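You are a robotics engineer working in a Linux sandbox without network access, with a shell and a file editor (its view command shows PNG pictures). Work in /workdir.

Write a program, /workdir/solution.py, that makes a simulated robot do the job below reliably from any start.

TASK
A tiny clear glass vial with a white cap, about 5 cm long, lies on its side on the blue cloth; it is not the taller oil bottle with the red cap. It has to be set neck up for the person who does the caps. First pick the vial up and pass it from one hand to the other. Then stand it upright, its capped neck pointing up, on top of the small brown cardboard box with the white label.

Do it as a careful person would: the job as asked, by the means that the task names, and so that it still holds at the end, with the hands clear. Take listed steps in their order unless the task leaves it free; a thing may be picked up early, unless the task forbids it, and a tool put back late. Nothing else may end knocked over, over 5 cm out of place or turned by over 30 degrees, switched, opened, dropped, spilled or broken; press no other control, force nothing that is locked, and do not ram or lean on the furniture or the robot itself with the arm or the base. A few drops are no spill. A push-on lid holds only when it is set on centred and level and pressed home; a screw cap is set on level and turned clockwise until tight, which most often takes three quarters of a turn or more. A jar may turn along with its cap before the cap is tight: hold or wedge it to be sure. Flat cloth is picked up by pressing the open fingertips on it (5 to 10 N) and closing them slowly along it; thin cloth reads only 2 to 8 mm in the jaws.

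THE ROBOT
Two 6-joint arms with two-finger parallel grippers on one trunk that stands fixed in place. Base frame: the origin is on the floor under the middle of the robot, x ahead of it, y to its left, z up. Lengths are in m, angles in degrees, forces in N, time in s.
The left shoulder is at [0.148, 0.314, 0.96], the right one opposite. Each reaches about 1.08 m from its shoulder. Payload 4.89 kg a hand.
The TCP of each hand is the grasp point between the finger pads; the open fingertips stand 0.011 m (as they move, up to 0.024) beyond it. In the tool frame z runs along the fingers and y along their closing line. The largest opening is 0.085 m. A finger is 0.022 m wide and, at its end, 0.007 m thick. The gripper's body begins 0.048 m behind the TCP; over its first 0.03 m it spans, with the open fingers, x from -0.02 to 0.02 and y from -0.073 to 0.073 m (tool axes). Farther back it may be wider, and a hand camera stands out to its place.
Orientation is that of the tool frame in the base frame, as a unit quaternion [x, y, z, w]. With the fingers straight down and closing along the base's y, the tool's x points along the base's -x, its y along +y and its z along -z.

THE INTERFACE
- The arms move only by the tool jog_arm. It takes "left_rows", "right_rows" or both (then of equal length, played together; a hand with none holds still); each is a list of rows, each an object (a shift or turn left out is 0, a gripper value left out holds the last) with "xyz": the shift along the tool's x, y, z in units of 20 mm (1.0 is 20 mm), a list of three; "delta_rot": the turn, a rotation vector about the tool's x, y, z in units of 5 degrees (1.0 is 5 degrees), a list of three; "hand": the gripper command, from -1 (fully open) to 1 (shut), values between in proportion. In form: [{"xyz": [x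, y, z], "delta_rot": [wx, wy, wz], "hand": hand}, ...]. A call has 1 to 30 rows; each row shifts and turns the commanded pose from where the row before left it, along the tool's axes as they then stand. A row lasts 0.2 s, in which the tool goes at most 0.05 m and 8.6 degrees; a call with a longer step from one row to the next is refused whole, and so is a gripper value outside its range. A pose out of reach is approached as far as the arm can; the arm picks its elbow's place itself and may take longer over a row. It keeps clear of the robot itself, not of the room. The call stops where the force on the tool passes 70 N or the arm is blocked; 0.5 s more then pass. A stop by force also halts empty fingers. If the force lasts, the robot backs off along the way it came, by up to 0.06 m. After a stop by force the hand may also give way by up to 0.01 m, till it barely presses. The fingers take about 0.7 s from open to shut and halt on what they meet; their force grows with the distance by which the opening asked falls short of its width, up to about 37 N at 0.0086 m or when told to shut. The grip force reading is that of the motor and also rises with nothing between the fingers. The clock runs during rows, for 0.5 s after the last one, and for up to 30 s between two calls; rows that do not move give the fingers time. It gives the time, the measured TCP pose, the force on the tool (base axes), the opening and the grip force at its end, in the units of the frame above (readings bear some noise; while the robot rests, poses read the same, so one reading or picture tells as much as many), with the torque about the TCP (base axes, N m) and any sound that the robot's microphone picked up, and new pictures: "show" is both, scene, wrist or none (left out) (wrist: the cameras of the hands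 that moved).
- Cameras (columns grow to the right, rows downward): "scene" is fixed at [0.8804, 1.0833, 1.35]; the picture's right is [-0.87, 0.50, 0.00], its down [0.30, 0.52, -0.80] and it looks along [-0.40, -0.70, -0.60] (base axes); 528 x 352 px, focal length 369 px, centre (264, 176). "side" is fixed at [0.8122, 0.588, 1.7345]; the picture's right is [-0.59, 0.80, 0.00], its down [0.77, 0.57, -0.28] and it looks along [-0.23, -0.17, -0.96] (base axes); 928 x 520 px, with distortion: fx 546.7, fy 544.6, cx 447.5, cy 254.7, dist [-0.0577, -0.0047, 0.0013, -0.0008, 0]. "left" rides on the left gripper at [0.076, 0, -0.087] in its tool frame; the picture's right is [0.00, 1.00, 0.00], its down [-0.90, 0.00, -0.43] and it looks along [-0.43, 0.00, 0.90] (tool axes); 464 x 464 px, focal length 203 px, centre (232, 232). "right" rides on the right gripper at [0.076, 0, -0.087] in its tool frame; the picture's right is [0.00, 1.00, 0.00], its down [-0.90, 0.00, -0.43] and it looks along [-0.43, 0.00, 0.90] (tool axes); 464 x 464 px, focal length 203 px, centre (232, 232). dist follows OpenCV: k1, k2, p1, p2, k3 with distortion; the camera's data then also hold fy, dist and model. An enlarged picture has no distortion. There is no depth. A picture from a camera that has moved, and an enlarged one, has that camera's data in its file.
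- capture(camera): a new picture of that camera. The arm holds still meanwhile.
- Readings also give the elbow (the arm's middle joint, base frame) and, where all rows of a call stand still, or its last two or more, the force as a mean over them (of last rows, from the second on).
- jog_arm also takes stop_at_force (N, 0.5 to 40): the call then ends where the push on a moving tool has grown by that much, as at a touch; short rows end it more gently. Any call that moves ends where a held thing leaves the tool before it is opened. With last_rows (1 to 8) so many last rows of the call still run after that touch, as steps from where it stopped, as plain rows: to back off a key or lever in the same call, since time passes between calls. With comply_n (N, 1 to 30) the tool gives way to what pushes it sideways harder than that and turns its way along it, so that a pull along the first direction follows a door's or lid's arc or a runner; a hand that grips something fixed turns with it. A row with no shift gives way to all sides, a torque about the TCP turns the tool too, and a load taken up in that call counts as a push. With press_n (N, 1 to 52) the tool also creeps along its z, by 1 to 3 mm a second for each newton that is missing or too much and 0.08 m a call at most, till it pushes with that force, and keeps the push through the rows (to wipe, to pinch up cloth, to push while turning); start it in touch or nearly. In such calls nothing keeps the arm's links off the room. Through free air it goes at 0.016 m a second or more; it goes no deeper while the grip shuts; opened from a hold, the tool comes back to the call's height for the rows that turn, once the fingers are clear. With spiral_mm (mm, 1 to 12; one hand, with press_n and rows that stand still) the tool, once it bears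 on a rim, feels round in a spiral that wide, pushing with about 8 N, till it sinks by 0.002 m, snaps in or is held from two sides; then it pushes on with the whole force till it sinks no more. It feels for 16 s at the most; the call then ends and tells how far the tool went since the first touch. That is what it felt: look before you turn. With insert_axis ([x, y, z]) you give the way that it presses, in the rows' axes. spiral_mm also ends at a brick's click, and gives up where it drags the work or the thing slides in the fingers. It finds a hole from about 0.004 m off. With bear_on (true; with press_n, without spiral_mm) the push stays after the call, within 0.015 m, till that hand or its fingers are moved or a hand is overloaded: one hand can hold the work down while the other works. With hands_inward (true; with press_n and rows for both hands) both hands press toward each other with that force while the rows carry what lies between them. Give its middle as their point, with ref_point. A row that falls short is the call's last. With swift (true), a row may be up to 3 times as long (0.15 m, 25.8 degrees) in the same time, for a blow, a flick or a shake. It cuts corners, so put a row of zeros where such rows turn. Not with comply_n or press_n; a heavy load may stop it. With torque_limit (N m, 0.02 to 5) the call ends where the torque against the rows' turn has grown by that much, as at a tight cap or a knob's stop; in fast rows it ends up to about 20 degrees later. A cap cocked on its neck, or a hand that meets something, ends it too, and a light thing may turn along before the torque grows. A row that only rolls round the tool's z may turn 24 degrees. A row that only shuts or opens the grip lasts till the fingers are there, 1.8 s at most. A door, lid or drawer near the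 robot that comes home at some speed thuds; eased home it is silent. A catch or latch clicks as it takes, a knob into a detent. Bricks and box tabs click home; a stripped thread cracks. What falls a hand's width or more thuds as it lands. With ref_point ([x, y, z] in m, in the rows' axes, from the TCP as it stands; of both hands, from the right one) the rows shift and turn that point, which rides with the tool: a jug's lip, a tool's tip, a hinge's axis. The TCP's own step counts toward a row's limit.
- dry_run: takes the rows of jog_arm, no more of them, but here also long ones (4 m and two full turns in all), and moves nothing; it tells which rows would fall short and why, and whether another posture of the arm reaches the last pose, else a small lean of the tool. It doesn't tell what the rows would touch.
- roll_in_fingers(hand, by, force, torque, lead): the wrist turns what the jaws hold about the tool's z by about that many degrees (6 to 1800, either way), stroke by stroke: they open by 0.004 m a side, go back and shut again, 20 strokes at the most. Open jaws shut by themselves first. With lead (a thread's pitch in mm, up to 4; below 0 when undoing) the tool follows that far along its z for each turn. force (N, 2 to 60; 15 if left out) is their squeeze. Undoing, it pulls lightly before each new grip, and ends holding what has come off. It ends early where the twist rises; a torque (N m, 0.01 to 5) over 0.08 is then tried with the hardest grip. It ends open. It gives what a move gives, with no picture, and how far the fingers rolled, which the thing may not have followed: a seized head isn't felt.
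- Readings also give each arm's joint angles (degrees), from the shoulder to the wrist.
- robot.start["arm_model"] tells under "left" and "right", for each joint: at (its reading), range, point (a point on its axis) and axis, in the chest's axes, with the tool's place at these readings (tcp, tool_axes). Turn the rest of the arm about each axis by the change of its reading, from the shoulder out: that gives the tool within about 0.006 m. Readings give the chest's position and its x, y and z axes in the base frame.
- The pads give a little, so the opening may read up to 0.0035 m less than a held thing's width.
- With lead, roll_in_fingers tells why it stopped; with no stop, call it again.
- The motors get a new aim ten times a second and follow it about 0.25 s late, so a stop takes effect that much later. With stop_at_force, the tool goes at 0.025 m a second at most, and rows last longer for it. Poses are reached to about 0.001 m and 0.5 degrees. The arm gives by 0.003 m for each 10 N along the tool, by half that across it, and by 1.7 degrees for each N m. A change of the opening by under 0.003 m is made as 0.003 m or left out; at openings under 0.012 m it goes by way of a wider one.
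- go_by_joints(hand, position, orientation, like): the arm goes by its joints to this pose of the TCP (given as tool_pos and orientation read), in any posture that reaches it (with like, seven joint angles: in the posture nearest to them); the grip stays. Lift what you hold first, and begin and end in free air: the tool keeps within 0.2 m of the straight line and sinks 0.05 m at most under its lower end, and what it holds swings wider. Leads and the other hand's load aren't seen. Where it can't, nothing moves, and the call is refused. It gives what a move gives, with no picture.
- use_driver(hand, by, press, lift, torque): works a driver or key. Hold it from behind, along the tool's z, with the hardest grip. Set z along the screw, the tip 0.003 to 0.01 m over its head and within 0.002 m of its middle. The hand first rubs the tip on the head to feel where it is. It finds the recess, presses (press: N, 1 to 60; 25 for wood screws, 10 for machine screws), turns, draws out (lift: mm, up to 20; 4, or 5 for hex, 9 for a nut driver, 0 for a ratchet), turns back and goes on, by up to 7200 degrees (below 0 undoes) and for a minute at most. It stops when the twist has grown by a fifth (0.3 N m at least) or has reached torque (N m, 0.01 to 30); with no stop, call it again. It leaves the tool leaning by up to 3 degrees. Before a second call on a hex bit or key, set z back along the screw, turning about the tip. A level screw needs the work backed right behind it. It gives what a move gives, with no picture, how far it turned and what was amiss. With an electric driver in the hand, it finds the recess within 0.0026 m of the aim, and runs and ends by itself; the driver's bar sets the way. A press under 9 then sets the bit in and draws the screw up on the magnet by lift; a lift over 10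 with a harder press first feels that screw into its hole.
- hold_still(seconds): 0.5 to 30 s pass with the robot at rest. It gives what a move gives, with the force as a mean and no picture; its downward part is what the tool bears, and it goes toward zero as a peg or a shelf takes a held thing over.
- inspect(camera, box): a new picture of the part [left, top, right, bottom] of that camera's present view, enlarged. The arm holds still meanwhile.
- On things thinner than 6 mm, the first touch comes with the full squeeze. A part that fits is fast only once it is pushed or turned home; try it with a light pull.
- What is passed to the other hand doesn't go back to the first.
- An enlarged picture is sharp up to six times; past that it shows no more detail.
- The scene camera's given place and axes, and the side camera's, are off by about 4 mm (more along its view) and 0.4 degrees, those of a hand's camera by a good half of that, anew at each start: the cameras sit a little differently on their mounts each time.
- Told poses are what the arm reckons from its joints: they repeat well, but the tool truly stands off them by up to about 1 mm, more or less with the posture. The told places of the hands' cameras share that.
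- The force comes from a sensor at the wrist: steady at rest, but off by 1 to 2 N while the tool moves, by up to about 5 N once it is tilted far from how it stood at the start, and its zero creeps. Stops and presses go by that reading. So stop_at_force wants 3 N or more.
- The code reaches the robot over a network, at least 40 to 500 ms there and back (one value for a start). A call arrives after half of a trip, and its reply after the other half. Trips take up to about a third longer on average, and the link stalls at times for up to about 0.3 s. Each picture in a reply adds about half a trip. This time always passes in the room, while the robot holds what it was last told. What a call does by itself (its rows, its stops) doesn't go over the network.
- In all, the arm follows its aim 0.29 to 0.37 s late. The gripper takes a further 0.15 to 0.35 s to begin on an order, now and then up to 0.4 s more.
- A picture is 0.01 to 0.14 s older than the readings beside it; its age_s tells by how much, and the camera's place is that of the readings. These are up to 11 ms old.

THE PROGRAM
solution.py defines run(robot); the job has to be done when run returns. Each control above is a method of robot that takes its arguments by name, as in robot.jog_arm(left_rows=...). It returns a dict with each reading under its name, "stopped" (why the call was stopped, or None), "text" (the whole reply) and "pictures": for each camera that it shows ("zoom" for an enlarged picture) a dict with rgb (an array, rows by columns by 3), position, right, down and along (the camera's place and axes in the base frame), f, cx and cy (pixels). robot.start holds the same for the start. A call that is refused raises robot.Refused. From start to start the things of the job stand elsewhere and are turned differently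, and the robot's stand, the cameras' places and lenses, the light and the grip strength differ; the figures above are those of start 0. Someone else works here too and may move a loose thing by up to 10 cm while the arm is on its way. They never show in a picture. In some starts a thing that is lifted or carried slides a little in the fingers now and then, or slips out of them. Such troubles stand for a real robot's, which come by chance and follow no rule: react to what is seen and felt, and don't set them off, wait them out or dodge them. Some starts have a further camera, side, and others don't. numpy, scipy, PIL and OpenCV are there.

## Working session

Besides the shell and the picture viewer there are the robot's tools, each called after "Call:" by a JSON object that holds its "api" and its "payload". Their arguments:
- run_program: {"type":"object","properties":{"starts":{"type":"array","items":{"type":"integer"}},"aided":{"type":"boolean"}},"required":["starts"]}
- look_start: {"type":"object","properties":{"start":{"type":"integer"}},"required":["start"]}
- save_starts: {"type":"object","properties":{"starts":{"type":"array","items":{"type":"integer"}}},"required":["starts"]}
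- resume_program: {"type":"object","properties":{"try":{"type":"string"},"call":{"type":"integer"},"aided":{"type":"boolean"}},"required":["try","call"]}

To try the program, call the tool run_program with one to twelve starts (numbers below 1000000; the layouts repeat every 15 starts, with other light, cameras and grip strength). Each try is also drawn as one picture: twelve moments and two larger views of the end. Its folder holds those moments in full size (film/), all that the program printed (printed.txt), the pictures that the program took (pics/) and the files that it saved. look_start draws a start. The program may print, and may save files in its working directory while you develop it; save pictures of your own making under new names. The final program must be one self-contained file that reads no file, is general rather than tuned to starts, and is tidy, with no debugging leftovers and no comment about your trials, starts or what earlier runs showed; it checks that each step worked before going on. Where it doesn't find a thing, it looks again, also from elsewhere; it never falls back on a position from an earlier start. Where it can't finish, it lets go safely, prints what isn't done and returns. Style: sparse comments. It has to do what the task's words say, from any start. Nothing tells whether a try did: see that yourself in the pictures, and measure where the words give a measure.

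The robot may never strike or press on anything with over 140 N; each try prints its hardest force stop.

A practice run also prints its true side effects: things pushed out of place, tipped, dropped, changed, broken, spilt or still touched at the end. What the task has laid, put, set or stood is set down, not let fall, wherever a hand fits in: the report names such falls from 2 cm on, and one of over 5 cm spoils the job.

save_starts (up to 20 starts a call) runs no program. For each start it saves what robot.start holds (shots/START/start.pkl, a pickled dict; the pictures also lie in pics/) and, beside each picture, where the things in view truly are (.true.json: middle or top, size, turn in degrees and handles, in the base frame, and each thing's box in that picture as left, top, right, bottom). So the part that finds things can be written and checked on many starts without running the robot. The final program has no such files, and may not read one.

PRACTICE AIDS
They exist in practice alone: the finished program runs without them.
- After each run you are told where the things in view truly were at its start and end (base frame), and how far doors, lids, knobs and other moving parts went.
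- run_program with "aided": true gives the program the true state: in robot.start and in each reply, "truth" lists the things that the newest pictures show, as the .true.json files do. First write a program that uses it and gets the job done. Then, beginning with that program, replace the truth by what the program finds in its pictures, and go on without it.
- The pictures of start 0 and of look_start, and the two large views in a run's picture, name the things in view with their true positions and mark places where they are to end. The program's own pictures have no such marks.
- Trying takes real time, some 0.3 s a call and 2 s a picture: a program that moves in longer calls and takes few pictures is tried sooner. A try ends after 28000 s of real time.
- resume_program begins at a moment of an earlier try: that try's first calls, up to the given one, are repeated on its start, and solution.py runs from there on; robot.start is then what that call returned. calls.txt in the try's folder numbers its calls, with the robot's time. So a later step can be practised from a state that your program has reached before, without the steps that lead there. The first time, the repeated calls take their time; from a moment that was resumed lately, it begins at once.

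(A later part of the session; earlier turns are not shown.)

```bash
cd /workdir; wc -l dev/main.py; sed -n 1,330p dev/main.py
```

```text
981 dev/main.py
"""Pick up the glass vial, pass it to the other hand and stand it, cap up, on the cardboard box."""
from collections import namedtuple
from itertools import product

import cv2
import numpy as np
from scipy import ndimage
from scipy.spatial.distance import cdist
from scipy.spatial.transform import Rotation

X, Y, Z = np.eye(3)
DOWN = np.diag([-1.0, 1.0, -1.0])
OTHER = {"left": "right", "right": "left"}
OUTWARD = {"left": Y, "right": -Y}

# The room: bench top, tallest thing on it, and the corner of the pillar by the left shoulder.
BENCH, TALLEST = 0.76, 0.15
PILLAR_SHORT_OF_BENCH, PILLAR_Y = 0.265, 0.583

# The radii of the vial's glass and cap, and the places of its foot, cap rim and cap top along its axis.
RADIUS, CAP, FOOT, RIM, TOP = 0.0085, 0.0087, -0.026, 0.014, 0.030
BOX_HALF, LABEL_HALF, BOX_HEIGHT = (0.055, 0.035), (0.040, 0.0225), 0.05

# Fingertip beyond the TCP when nearly shut, half a pad's width, and the opening to approach with.
TIP, PAD, AJAR, WIDE = 0.0235, 0.011, 0.032, 0.085

# A vial's middle and the way to its cap, or the middle and the long way of the box's top.
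Found = namedtuple("Found", "at axis score")


class Setback(Exception):
    """A step did not work, and the job has to be taken up again from where things now are."""


# ---------------------------------------------------------------- geometry

def unit(v):
    return v / np.maximum(np.linalg.norm(v, axis=-1, keepdims=True), 1e-9)


def dot(a, b):
    return np.sum(a * b, axis=-1, keepdims=True)


def heading(angle):
    return np.stack([np.cos(angle), np.sin(angle), np.zeros_like(angle)], -1)


def bearing(v):
    return np.arctan2(v[..., 1], v[..., 0])


def apart(a, b):
    return np.linalg.norm((np.asarray(a) - b)[..., :2], axis=-1)


def degrees_between(a, b):
    return np.degrees(np.arccos(np.clip(a @ b, -1, 1)))


def turn(axis, degrees):
    return Rotation.from_rotvec(np.radians(degrees) * axis).as_matrix()


def swing(a, b):
    return turn(unit(np.cross(a, b)), degrees_between(a, b))


def frame(z, toward_x):
    y = unit(np.cross(z, toward_x))
    return np.column_stack([np.cross(y, z), y, z])


def level_grid(low, high, step, height):
    x, y = np.mgrid[low[0]:high[0]:step, low[1]:high[1]:step]
    return np.stack([x, y, np.full_like(x, height)], -1)


def over_box(box, points, margin=0.0):
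    offset = points - box.at
    return ((np.abs(offset @ box.axis) < BOX_HALF[0] + margin)
            & (np.abs(offset @ np.cross(Z, box.axis)) < BOX_HALF[1] + margin))


def minimise(cost, start, spread, rounds=12, count=300):
    """Cross-entropy search; cost(samples, progress) rates a batch of parameter vectors."""
    rng = np.random.default_rng(0)
    best = mean = np.array(start, float)
    spread = np.array(spread, float)
    for k in range(rounds):
        samples = mean + spread * rng.standard_normal((count, len(mean)))
        samples[:2] = best, mean
        costs = cost(samples, k / (rounds - 1))
        elite = samples[np.argsort(costs)[:count // 10]]
        best, mean, spread = elite[0], elite.mean(0), 0.75 * elite.std(0) + 0.25 * spread
    return best, costs.min()


# ---------------------------------------------------------------- seeing

class View:
    """A picture with its camera, its colour classes and its edges sorted by direction."""
    BINS = 16

    def __init__(self, picture, shift=0.0):
        self.picture = picture
        self.eye = np.asarray(picture["position"], float) + shift
        self.axes = np.array([picture[k] for k in ("right", "down", "along")], float)
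        self.rgb = cv2.GaussianBlur(np.asarray(picture["rgb"], np.float32), (0, 0), 1.0)
        self.size = np.array(self.rgb.shape[1::-1])
        r, g, b = np.moveaxis(self.rgb + 1, -1, 0)
        self.cloth = (r < 0.5 * b) & (g < 0.72 * b) & (b > 25)
        self.white = (self.rgb.min(-1) > 0.72 * self.rgb.max(-1)) & (g > 55)
        self.brown = (r > 1.2 * b) & (g > 1.1 * b) & (r > 0.98 * g) & (g > 0.6 * r)
        self.gaps = None

    def project(self, points):
        x, y, z = np.moveaxis((points - self.eye) @ self.axes.T, -1, 0)
        x, y = np.clip(np.array([x, y]) / np.maximum(z, 1e-6), -1.5, 1.5)
        pic = self.picture
        if pic.get("dist") is not None:
            k1, k2, p1, p2, k3 = np.r_[pic["dist"], np.zeros(5)][:5]
            rr = x * x + y * y
            gain = 1 + rr * (k1 + rr * (k2 + rr * k3))
            x, y = (x * gain + 2 * p1 * x * y + p2 * (rr + 2 * x * x),
                    y * gain + 2 * p2 * x * y + p1 * (rr + 2 * y * y))
        return np.stack([pic["cx"] + pic["f"] * x, pic["cy"] + pic.get("fy", pic["f"]) * y], -1)

    def scale(self, points):
        return self.picture["f"] / np.maximum((points - self.eye) @ self.axes[2], 0.01)

    def pixels(self, uv):
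        cell = np.clip(uv, 0, self.size - 1).astype(int)
        return cell[..., 1], cell[..., 0], np.all((uv >= 0) & (uv < self.size), -1)

    def shows(self, layer, points):
        row, col, inside = self.pixels(self.project(points))
        return layer[row, col] * inside

    def ignore(self, corners):
        """Take nothing for white that lies within the outline of these points."""
        if np.all((corners - self.eye) @ self.axes[2] > 0):
            hull = cv2.convexHull(np.int32(self.project(corners)))
            self.white &= cv2.fillConvexPoly(np.ones(self.white.shape, np.uint8), hull, 0) > 0

    def find_edges(self):
        gx, gy = (cv2.Sobel(self.rgb, cv2.CV_32F, *order) for order in ((1, 0), (0, 1)))
        channel = np.argmax(np.hypot(gx, gy), -1)[..., None]
        gx, gy = (8 * np.take_along_axis(g, channel, -1)[..., 0] for g in (gx, gy))
        grain = max(float(np.percentile(np.hypot(gx, gy), 35)), 40.0)
        edges = cv2.Canny(gx.astype(np.int16), gy.astype(np.int16), 2.5 * grain, 4.5 * grain,
                          L2gradient=True) > 0
        along = np.arctan2(gx, -gy)
        aligned = (edges & (np.abs(np.sin(along - np.pi * k / self.BINS)) < 0.3) for k in range(self.BINS))
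        self.gaps = np.stack([cv2.distanceTransform(np.uint8(~mask), cv2.DIST_L2, 5) for mask in aligned])

    def support(self, points, tangents, slack):
        """For each outline point, 1 if an edge runs along it, down to 0 if none is within slack (m)."""
        if self.gaps is None:
            self.find_edges()
        uv = self.project(points)
        way = bearing(self.project(points + 0.001 * tangents) - uv)
        row, col, inside = self.pixels(uv)
        gap = self.gaps[np.rint(way * self.BINS / np.pi).astype(int) % self.BINS, row, col]
        return inside * np.maximum(1 - (gap / np.hypot(slack * self.scale(points), 1.5)) ** 2, 0)


def vial_outline(eye, at, axis):
    """Points and tangents of the vial's outline as seen from eye, and spots on its cap."""
    at, axis = at[:, None], axis[:, None]
    height = dot(eye - at, axis)
    near = unit(eye - at - height * axis)
    side = np.cross(axis, near)
    lengths = np.r_[np.linspace(FOOT + 0.003, RIM - 0.003, 7), np.linspace(RIM + 0.002, TOP - 0.003, 4)]
    radii = np.where(lengths > RIM, CAP, RADIUS)
    points = [at + lengths[:, None] * axis + sign * radii[:, None] * side for sign in (-1, 1)]
    tangents = [np.broadcast_to(axis, points[0].shape)] * 2
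    arc = np.linspace(-1.0, 1.0, 6)[:, None]
    for level, radius, far in ((TOP, CAP, height > TOP), (RIM, CAP, False), (FOOT, RADIUS, height < FOOT)):
        out = np.where(far, -near, near)
        points.append(at + level * axis + 0.97 * radius * (np.cos(arc) * out + np.sin(arc) * side))
        tangents.append(np.cos(arc) * side - np.sin(arc) * out)
    spots = [at + level * axis + RADIUS * (np.cos(0.8 * arc) * near + np.sin(0.8 * arc) * side)
             for level in (RIM + 0.004, TOP - 0.004)]
    return [np.concatenate(part, 1) for part in (points, tangents, spots)]


def rate_vial(view, at, axis, slack):
    """How well the outline fits; less if the cap is not white or, on a lying vial, darker than the foot."""
    points, tangents, spots = vial_outline(view.eye, at, axis)
    cap, foot = (np.sort(view.shows(view.rgb[..., 0], end), 1)[:, 3]
                 for end in (spots, spots + (FOOT - RIM) * axis[:, None]))
    backward = (foot > 1.3 * cap) & (axis[:, 2] < 0.5)
    white = view.shows(view.white, spots).mean(1) * ~backward
    return view.support(points, tangents, slack).mean(1) * (0.4 + 0.6 * white)


def rectangle(at, axis, half):
    at, axis = at[:, None], axis[:, None]
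    across = np.cross(Z, axis)
    steps = np.linspace(-0.85, 0.85, 6)[:, None]
    sides = [(at + sign * a * u + steps * b * v, v + 0 * steps)
             for a, u, b, v in ((half[0], axis, half[1], across), (half[1], across, half[0], axis))
             for sign in (-1, 1)]
    return [np.concatenate(part, 1) for part in zip(*sides)]


def rate_box(view, at, axis, slack):
    edges = sum(view.support(*rectangle(at, axis, half), slack).mean(1) for half in (BOX_HALF, LABEL_HALF))
    border = view.shows(view.brown, rectangle(at, axis, np.add(BOX_HALF, LABEL_HALF) / 2)[0])
    label = view.shows(view.white, rectangle(at, axis, np.subtract(LABEL_HALF, 0.004))[0])
    return 0.35 * edges + 0.3 * (border & label).mean(1)


def refine(view, rate, guess):
    """Fit the place, distance and turn of a resting thing, and its lean too if it stands on end."""
    shifts = np.array([X, Y, unit(view.eye - guess.at)])
    standing = guess.axis[2] > 0.5
    swings = np.array([X, Y] if standing else [np.cross(Z, guess.axis), np.zeros(3)])

    def pose(s):
        return guess.at + s[:, :3] @ shifts, unit(guess.axis + s[:, 3:] @ swings)

    def misfit(s, done):
        at, axis = pose(s)
        oddness = np.log1p((s[:, 2] / 0.004) ** 2) + standing * np.log1p((apart(axis, Z) / 0.04) ** 2)
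        return 0.012 * oddness - rate(view, at, axis, 0.004 - 0.0032 * done)

    best, cost = minimise(misfit, np.zeros(5), [0.002, 0.002, 0.008, 0.1, 0.1], count=400)
    at, axis = pose(best[None])
    return Found(at[0], axis[0], -cost)


def best_fits(view, rate, at, axis, count, favour=0.0, spacing=0.015):
    """The best of many trial poses, well apart from each other, refined and ranked."""
    if not len(at):
        return []
    scores = favour + np.concatenate([rate(view, at[k:k + 4000], axis[k:k + 4000], 0.0035)
                                      for k in range(0, len(at), 4000)])
    fits = []
    while len(fits) < count and scores.max() > 0.35:
        k = np.argmax(scores)
        fits.append(refine(view, rate, Found(at[k], axis[k], scores[k])))
        scores[np.linalg.norm(np.c_[at - at[k], 0.02 * (axis - axis[k])], axis=1) < spacing] = 0
    return sorted(fits, key=lambda fit: -fit.score)


def see_vials(view, low, high, box, count, spacing):
    """Likely vials between two corners, lying or standing, on the bench or on the box."""
    middle_of_cap = (RIM + TOP) / 2
    ring = heading(np.radians(np.arange(0, 360, 45)))
    ats, axes = [], []
    for on_box, standing in product((False, True) if box else (False,), (False, True)):
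        height = BENCH + on_box * BOX_HEIGHT + (middle_of_cap - FOOT if standing else RADIUS)
        caps = level_grid(low, high, 0.003, height).reshape(-1, 3)
        caps = caps[view.shows(view.white, caps)]
        if box:
            caps = caps[over_box(box, caps, 0.02 if on_box else -0.005) == on_box]
        caps = caps[view.shows(view.white, caps[:, None] + 0.004 * ring).mean(1) > 0.8]
        if not on_box:
            caps = caps[view.shows(view.white, caps[:, None] + 0.017 * ring).mean(1) < 0.7]
        ways = unit(np.vstack([Z, Z + 0.2 * ring])) if standing else heading(np.radians(np.arange(0, 360, 10)))
        ats.append((caps[:, None] - middle_of_cap * ways).reshape(-1, 3))
        axes.append(np.tile(ways, (len(caps), 1)))
    at, axis = np.concatenate(ats), np.concatenate(axes)
    cloth_around = view.shows(view.cloth, at[:, None] + 0.04 * ring).mean(1)
    favour = 0.25 * np.maximum(cloth_around, at[:, 2] > BENCH + BOX_HEIGHT)
    return best_fits(view, rate_vial, at, axis, count, favour, spacing)


def see_box(view, low, high):
    grid = level_grid(low, high, 0.005, BENCH + BOX_HEIGHT)
    white = ndimage.uniform_filter(1.0 * view.shows(view.white, grid), 7)
    brown = ndimage.uniform_filter(1.0 * view.shows(view.brown, grid), 19)
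    middles = grid[(white > 0.4) & (brown > 0.12)]
    ways = heading(np.radians(np.arange(0, 180, 10)))
    fits = best_fits(view, rate_box, np.repeat(middles, len(ways), 0), np.tile(ways, (len(middles), 1)), 2)
    return fits[0] if fits else None


def mount_error(view, at, axes, opening):
    """How far a hand camera sits off its told place (tool axes), from the edges of its open fingers."""
    points, tangents = [], []
    for sign in (-1, 1):
        for (x, y), z in product(((PAD, 0.002), (PAD, 0.0072), (-PAD, 0.0005)), np.linspace(-0.02, 0.002, 4)):
            points.append([x, sign * (opening / 2 + y), z])
            tangents.append(axes[:, 2])
        for y, z in product(np.linspace(0.0035, 0.0057, 4), (0.008, -0.025)):
            points.append([PAD, sign * (opening / 2 + y), z])
            tangents.append(axes[:, 1])

    def misfit(errors, slack):
        return -view.support(at + (points - errors[:, None]) @ axes.T, np.array(tangents), slack).mean(1)

    trials = 0.001 * np.mgrid[-10:11, -10:11, -14:15].reshape(3, -1).T
    error, cost = minimise(lambda s, done: misfit(s, 0.0005), trials[np.argmin(misfit(trials, 0.001))], [0.001] * 3)
    return error if cost < -0.6 else None


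def see_held_vial(own, other, at, axes, expected):
    """The vial's pose (tool axes) in the hand that has this pose, from its own and the other hand's view."""
    def pose(s):
        axis = Rotation.from_rotvec(s[:, 3:4] * Y).apply(expected.axis) + s[:, 4:5] * Y
        return expected.at + s[:, :3], unit(axis)

    def rate(view, middle, axis, slack):
        points, tangents, _ = vial_outline(view.eye, at + middle @ axes.T, axis @ axes.T)
        local, eye = (points - at) @ axes, (view.eye - at) @ axes
        hidden = np.zeros(points.shape[:2], bool)
        for face in (RADIUS, RADIUS + 0.007) if abs(eye[1]) > 0.04 else ():
            share = (np.sign(eye[1]) * face - local[..., 1:2]) / (eye[1] - local[..., 1:2])
            crossing = local + share * (eye - local)
            hidden |= (np.abs(crossing[..., 0]) < PAD + 0.001) & (crossing[..., 2] < TIP + 0.001)
        return np.where(hidden, 0.6, view.support(points, tangents, slack)).mean(1)

    def score(s, slack):
        middle, axis = pose(s)
        return (rate(own, middle, axis, slack) + rate(other, middle + s[:, 5:], axis, slack)) / 2

    # The last three values allow for the two arms not quite agreeing on where things are.
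    usual = np.array([0.003, 0.0006, 0.003, 0.08, 0.015, 0.0012, 0.0012, 0.0012])
    best, _ = minimise(lambda s, done: 0.01 * np.log1p((s / usual) ** 2).sum(1) - score(s, 0.0035 * 0.13 ** done),
                       np.zeros(8), usual * [4, 1, 4, 5, 1, 1, 1, 1], rounds=18, count=3000)
    middle, axis = pose(best[None])
    return Found(middle[0], axis[0], score(best[None], 0.0007)[0])


# ---------------------------------------------------------------- room to move

class Bench:
```

```bash
cd /workdir; sed -n 330,680p dev/main.py
```

```text
class Bench:
    """How high things may stand on the bench: space through which cloth was seen is free."""
    CELL, LOW, HIGH = 0.01, np.array([0.25, -0.55]), np.array([1.15, 1.15])

    def __init__(self):
        self.cells = level_grid(self.LOW, self.HIGH, self.CELL, BENCH)
        self.levels = np.arange(0.005, TALLEST, self.CELL)
        self.heights = np.full(self.cells.shape[:2], TALLEST)
        self.edge = None

    def carve(self, view, doubt):
        cloth = ndimage.binary_erosion(view.cloth, iterations=doubt)
        free = view.shows(cloth, self.cells[:, :, None] + self.levels[:, None] * Z)
        self.heights = np.minimum(self.heights, np.where(free, self.levels - 0.005, TALLEST).min(-1))

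    def find_edge(self, views):
        grid = level_grid(self.LOW, self.HIGH, 0.004, BENCH)
        fronts = []
        for view in views:
            cloth = ndimage.binary_opening(view.shows(view.cloth, grid), iterations=3)
            if cloth.any():
                fronts.append(np.percentile(grid[cloth.argmax(0)[cloth.any(0)], 0, 0], 15))
        if not fronts:
            raise Setback("the blue cloth is not to be seen")
        self.edge = np.mean(fronts)

    def settle(self, box):
        heights = np.where(self.cells[..., 0] < self.edge + 0.02, 0.0, self.heights)
        if box:
            heights[over_box(box, self.cells, 0.03)] = 0.0
            heights[over_box(box, self.cells, 0.004)] = BOX_HEIGHT
        solid = np.arange(-0.005, 0.35, self.CELL) < heights[..., None]
        self.room = (ndimage.distance_transform_edt(~solid) - 0.5) * self.CELL
        bare = (heights == 0) & (self.cells[..., 0] > self.edge)
        self.bare = ndimage.distance_transform_edt(bare) * self.CELL

    def clearance(self, points):
        cell = (points - np.r_[self.LOW, BENCH - 0.005]) / self.CELL
        below = np.minimum(cell[..., 2], 0) * self.CELL
        return below + ndimage.map_coordinates(self.room, np.moveaxis(cell, -1, 0), order=1, mode="nearest")

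    def bare_cloth_around(self, point):
        cell = (point[:2] - self.LOW) / self.CELL
        return ndimage.map_coordinates(self.bare, cell[:, None], order=1)[0]

    def pillar_clearance(self, points):
        beyond = (points[..., :2] - [self.edge - PILLAR_SHORT_OF_BENCH, PILLAR_Y]) * [1, -1]
        beyond[..., 0] += 0.18 * np.minimum(beyond[..., 1], 0)
        return np.linalg.norm(np.maximum(beyond, 0), axis=-1) + np.minimum(beyond.max(-1), 0)


class Arm:
    """Closed-form kinematics of an arm with its elbow up, and spheres that cover it."""
    HAND = np.array([[0, s * y, z, r] for y, z, r in ((0.018, 0.012, 0.014), (0.026, -0.015, 0.02),
                                                      (0.042, -0.045, 0.024), (0.042, -0.07, 0.024))
                     for s in (-1, 1)]
                    + [[0.08, 0, -0.1, 0.036], [0, 0, -0.09, 0.045], [0, 0, -0.14, 0.047],
                       [0, 0, -0.19, 0.047], [0, 0, -0.245, 0.06]])
    RADII = np.r_[HAND[:, 3], 0.065, 0.065, 0.045, 0.045, 0.045, 0.065]
    FINGERS = 4

    def __init__(self, model, chest):
        points = np.array(model["point"] + [model["tcp"]]) + chest
        normal, pointing = np.array(model["axis"][1]), np.array(model["axis"][6])
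        self.base = points[0]
        self.elbow_offset, self.wrist_offset = (points[[3, 5]] - self.base) @ normal
        self.upper = np.linalg.norm(np.cross(points[3] - points[1], normal))
        self.fore = np.linalg.norm(points[4] - points[3])
        self.wrist = abs((points[6] - points[5]) @ model["axis"][5])
        self.hand = abs((points[7] - points[5]) @ pointing)

    def solve(self, at, axes):
        """Sphere centres, the wrist's axis, and how far each pose lies beyond easy reach."""
        pointing = axes[..., 2]
        centre = at - self.hand * pointing - self.base
        aside = np.clip(self.wrist_offset / np.linalg.norm(centre[..., :2], axis=-1), -1, 1)
        out = heading(bearing(centre) - np.arcsin(aside))
        normal = np.cross(Z, out)
        wrist_axis = unit(np.cross(pointing, normal))
        second = centre - self.wrist * wrist_axis
        reach, rise = dot(second, out), second[..., 2:]
        span = np.hypot(reach, rise)
        lift = np.arctan2(rise, reach) + np.arccos(
            np.clip((self.upper ** 2 + span ** 2 - self.fore ** 2) / (2 * self.upper * span), -1, 1))
        elbow = self.upper * (np.cos(lift) * out + np.sin(lift) * Z) + self.elbow_offset * normal
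        first = second + (self.elbow_offset - self.wrist_offset) * normal
        links = np.stack([second] + [first + k / 4 * (elbow - first) for k in range(5)], -2) + self.base
        hand = at[..., None, :] + self.HAND[:, :3] @ np.swapaxes(axes, -1, -2)
        roll = np.arccos(np.clip(-dot(wrist_axis, axes[..., 0]), -1, 1))
        limits = [span - (self.upper + self.fore - 0.03), 0.1 - reach,
                  0.3 * (np.abs(dot(pointing, normal)) - 0.92), 0.1 * (roll - np.radians(163))]
        return np.concatenate([hand, links], -2), wrist_axis, np.maximum(limits, 0).sum(0)[..., 0]

    def coordinates(self, at, axes):
        """A pose as place, lean and yaw, the yaw counted so that the wrist need not pass its stop."""
        lean = swing(-Z, axes[:, 2])
        middle = bearing(lean.T @ self.solve(at, axes)[1])
        yaw = middle + (bearing(-lean.T @ axes[:, 0]) - middle + np.pi) % (2 * np.pi) - np.pi
        return np.r_[at, Rotation.from_matrix(lean).as_rotvec()[:2], yaw]


def poses_of(coordinates):
    flat = coordinates.reshape(-1, 6)
    axes = (Rotation.from_rotvec(flat[:, 3:] * (X + Y)) * Rotation.from_rotvec(flat[:, 3:] * Z)).as_matrix()
    return coordinates[..., :3], (axes @ DOWN).reshape(coordinates.shape[:-1] + (3, 3))


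# ---------------------------------------------------------------- the robot

class Body:
    """Moves, grips and pictures; notices when the vial leaves the hand that holds it."""
    MARGIN = 0.025

    def __init__(self, robot):
        self.robot = robot
        self.state = robot.start
        self.arms = {hand: Arm(robot.start["arm_model"][hand], robot.start["chest position"]) for hand in OTHER}
        self.mounts = dict.fromkeys(OTHER)
        self.bench = Bench()
        self.holder = None
        self.held = None

    def pose(self, hand):
        return (np.array(self.state[hand + "_tool_pos"], float),
                Rotation.from_quat(self.state[hand + "_orientation"]).as_matrix())

    def view(self, camera, picture):
        mount = self.mounts.get(camera)
        view = View(picture, 0.0 if mount is None else self.pose(camera)[1] @ mount)
        for hand, sign in product(OTHER, (-1, 1)):
            at, axes = self.pose(hand)
            faces = sign * (self.state[hand + "_grip_width"] / 2 + np.array([0, 0.009]))
            view.ignore(at + np.array(list(product((-PAD, PAD), faces, (-0.03, 0.011)))) @ axes.T)
        return view

    def look(self, camera):
        return self.view(camera, self.robot.capture(camera=camera)["pictures"][camera])

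    def zoom(self, camera, point, width, wide=None):
        wide = wide or self.look(camera)
        half = np.clip(width * wide.scale(point) / wide.size[1], 1 / 6, 1) * wide.size / 2
        middle = np.clip(wide.project(point), half, wide.size - half)
        box = [int(round(v)) for v in np.r_[middle - half, middle + half]]
        return self.view(camera, self.robot.inspect(camera=camera, box=box)["pictures"]["zoom"])

    def calibrate(self, hand):
        if self.mounts[hand] is None:
            at, axes = self.pose(hand)
            view = self.zoom(hand, at + axes @ [PAD, 0, -0.01], 0.15)
            self.mounts[hand] = mount_error(view, at, axes, self.state[hand + "_grip_width"])

    def grips_vial(self, hand):
        return -0.0055 < self.state[hand + "_grip_width"] - 2 * RADIUS < 0.004

    def check_hold(self):
        if self.holder and not self.grips_vial(self.holder):
            self.holder = None
            raise Setback("the vial slipped out of the fingers")

    def grip(self, hand, opening):
        if abs(self.state[hand + "_grip_width"] - opening) > 0.002:
            self.state = self.robot.jog_arm(**{hand + "_rows": [{"hand": 1 - 2 * opening / WIDE}]})
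            self.check_hold()

    def follow(self, hand, waypoints, speed, force=None):
        """Go along waypoints (Arm.coordinates); returns why the arm stopped early, if it did."""
        legs = np.diff(waypoints, axis=0)
        turns = np.linalg.norm(legs[:, 3:5], axis=1) + np.abs(legs[:, 5])
        ticks = np.r_[0, np.cumsum(np.maximum(np.linalg.norm(legs[:, :3], axis=1) / (0.2 * speed), turns / 0.11))]
        share = np.linspace(0, 1, int(np.ceil(ticks[-1])) + 2)
        if force is None:
            share = share - 0.25 * np.sin(2 * np.pi * share) / (2 * np.pi)
        at, axes = poses_of(np.column_stack([np.interp(share * ticks[-1], ticks, c) for c in waypoints.T]))
        rows = [{"xyz": ((at[k + 1] - at[k]) @ axes[k] / 0.02).tolist(),
                 "delta_rot": (Rotation.from_matrix(axes[k].T @ axes[k + 1]).as_rotvec(degrees=True) / 5).tolist()}
                for k in range(len(at) - 1)]
        guard = {} if force is None else {"stop_at_force": force}
        for k in range(0, len(rows), 30):
            self.state = self.robot.jog_arm(**{hand + "_rows": rows[k:k + 30]}, **guard)
            stopped = self.state["stopped"]
            if stopped and self.holder:
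                self.state = self.robot.hold_still(seconds=0.5)
            self.check_hold()
            if stopped:
                return stopped
        return None

    def line(self, hand, at, axes=None):
        start = self.pose(hand)
        ends = start, (at, start[1] if axes is None else axes)
        return np.array([self.arms[hand].coordinates(*end) for end in ends])

    def feel(self, hand, at, speed=0.01, force=4.0):
        """Go slowly toward a place; true if something was touched on the way."""
        return self.follow(hand, self.line(hand, at), speed, force) is not None

    def move(self, hand, at, axes=None, speed=0.08, via=None):
        stopped = self.follow(hand, self.line(hand, at, axes) if via is None else via, speed)
        if stopped or np.linalg.norm(self.pose(hand)[0] - at) > 0.015:
            raise Setback(f"the {hand} arm did not get where it should ({stopped or 'out of reach'})")

    def rise(self, hand, by):
        self.move(hand, self.pose(hand)[0] + by * Z, speed=0.05)

    def arm_clearance(self, hand, points):
        centres = self.arms[hand].solve(*self.pose(hand))[0]
        return (cdist(points.reshape(-1, 3), centres) - Arm.RADII).min(1).reshape(points.shape[:-1])

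    def crowding(self, hand, at, axes, fingers=True, other=True):
        """By how much (m) poses of a hand eat into the margins round the room and the other arm."""
        centres, _, excess = self.arms[hand].solve(at, axes)
        gaps = np.minimum(self.bench.clearance(centres), self.bench.pillar_clearance(centres))
        if other:
            gaps = np.minimum(gaps, self.arm_clearance(OTHER[hand], centres) - 0.01)
        gaps = (gaps - Arm.RADII)[..., 0 if fingers else Arm.FINGERS:].min(-1)
        if fingers and self.holder == hand:
            for end in (FOOT + RADIUS, TOP - RADIUS):
                tip = at + axes @ (self.held.at + end * self.held.axis)
                gaps = np.minimum(gaps, self.bench.clearance(tip) - RADIUS)
        return np.maximum(self.MARGIN - gaps, 0) + 2 * excess

    def choose(self, hand, options, **checks):
        """The best of (place, axes, dislike) options, room to move counting most."""
        at, axes, dislike = (np.array(part) for part in zip(*options))
        crowding = self.crowding(hand, at, axes, **checks)
        k = np.argmin(dislike + 100 * crowding)
        return at[k], axes[k], crowding[k]

    def travel(self, hand, at, axes):
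        """Go to a pose by a way that keeps clear of things, and low if the hand holds the vial."""
        start, end = self.line(hand, at, axes)
        share = np.linspace(0, 1, 25)[:, None]
        bends = np.sin(np.pi * share * [1, 2, 3])

        def way(s):
            detour = bends @ s.reshape(-1, 3, 5)
            return start + share * (end - start) + np.pad(detour, ((0, 0), (0, 0), (0, 1)))

        def cost(s, done):
            path = way(s)
            crowding = self.crowding(hand, *poses_of(path))
            steps = np.linalg.norm(np.diff(path, axis=1) * [1, 1, 1, 0.15, 0.15, 0], axis=-1)
            height = (path[..., 2] - BENCH).mean(1) if self.holder == hand else 0
            return np.sqrt(24 * np.sum(steps ** 2, 1)) + 3 * height + 60 * crowding.mean(1) + 20 * crowding.max(1)

        best = np.zeros(15)
        if self.crowding(hand, *poses_of(way(best))).max() > 0.002:
            spread = np.outer([1, 0.5, 0.3], [0.07, 0.07, 0.05, 0.1, 0.1]).ravel()
            best, _ = minimise(cost, best, spread, rounds=20, count=150)
        crowding = self.crowding(hand, *poses_of(way(best)))[0]
        unavoidable = max(crowding[0], self.crowding(hand, at[None], axes[None], other=False)[0])
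        if crowding.max() > max(0.8 * self.MARGIN, unavoidable + 0.004):
            raise Setback(f"there is no clear way for the {hand} arm")
        self.move(hand, at, speed=0.12 if self.holder == hand else 0.17, via=way(best)[0])


# ---------------------------------------------------------------- the job

class Job(Body):
    SURE = 0.68

    def __init__(self, robot):
        super().__init__(robot)
        self.fixed_cameras = [name for name in ("side", "scene") if name in robot.start["pictures"]]
        self.surveyed = False
        self.box = None
        self.vial = None
        self.giver = None
        self.passed = False
        self.released = False

    def region(self, point=None, radius=None):
        low, high = np.array([self.bench.edge - 0.03, Bench.LOW[1]]), Bench.HIGH
        return (low, high) if point is None else (np.maximum(point[:2] - radius, low), point[:2] + radius)

    def survey(self):
        """Look over the bench with both hands to learn where there is room."""
        for camera in self.fixed_cameras:
            self.bench.carve(View(self.robot.start["pictures"][camera]), 4)
        views = []
        for hand, y in (("right", -0.05), ("left", 0.38)):
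            self.calibrate(hand)
            self.bench.carve(self.look(hand), 1)
            self.move(hand, np.array([0.59, y, BENCH + 0.27]), DOWN, speed=0.15)
            self.calibrate(hand)
            views.append(self.look(hand))
            self.bench.carve(views[-1], 1)
        self.bench.find_edge(views)
        self.bench.settle(None)
        self.surveyed = True

    def look_down_on(self, hand, point):
        """Bring a hand's camera over a point, as nearly as there is room."""
        options = []
        for x, y, height in product(np.arange(-0.1, 0.16, 0.05), np.arange(-0.2, 0.21, 0.05), (0.2, 0.24)):
            at = np.array([point[0] + x + 0.04, point[1] + y, BENCH + height])
            options.append((at, DOWN, 3 * np.hypot(x, y) + height))
        at, axes, crowding = self.choose(hand, options, other=OTHER[hand] == self.holder)
        if crowding > 0.01:
            return False
        self.make_room(hand, at, axes)
        self.travel(hand, at, axes)
        return True

    def park(self, hand):
        self.travel(hand, 0.57 * X + 0.42 * OUTWARD[hand] + (BENCH + 0.27) * Z, DOWN)

    def make_room(self, hand, at, axes):
        """Take the other hand to its own side if it is near a pose that this one needs."""
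        idle = OTHER[hand]
        gaps = self.arm_clearance(idle, self.arms[hand].solve(at, axes)[0]) - Arm.RADII
        if idle != self.holder and gaps.min() < 0.05:
            self.park(idle)

    def lookouts(self, hand, near):
        """Cameras to search with: a hand's over the likeliest place, the fixed ones, the hand's elsewhere."""
        spots = level_grid((self.bench.edge + 0.1, -0.25), (0.9, 0.9), 0.22, BENCH).reshape(-1, 3)
        if self.look_down_on(hand, near):
            yield hand
        yield from self.fixed_cameras + [OTHER[hand]]
        for spot in sorted(spots, key=lambda spot: apart(spot, near)):
            if spot @ OUTWARD[hand] > -0.35 and self.look_down_on(hand, spot):
                yield hand

    def scan(self, hand):
        """A hand's picture, which also adds to what is known of the free room."""
        view = self.look(hand)
        self.bench.carve(view, 2)
        self.bench.settle(self.box)
        return view

    def spot_box(self, camera):
        box = see_box(self.look(camera), *self.region())
        unmoved = box and self.box and apart(box.at, self.box.at) < 0.015
        if not box or box.score < (0.5 if unmoved else 0.68):
            return False
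        self.box = box
        self.bench.settle(box)
        return True

    def glance_at_box(self, hand):
        return any(self.spot_box(camera) for camera in [hand, OTHER[hand]] + self.fixed_cameras)

    def find_box(self, hand):
        near = self.box.at if self.box else self.pose(hand)[0]
        if not (self.glance_at_box(hand) or any(self.spot_box(camera) for camera in self.lookouts(hand, near))):
            raise Setback("the box is not to be seen")

    def box_stayed(self):
        """Look at the box again; true if it is where it was last seen."""
        place = self.box.at
```

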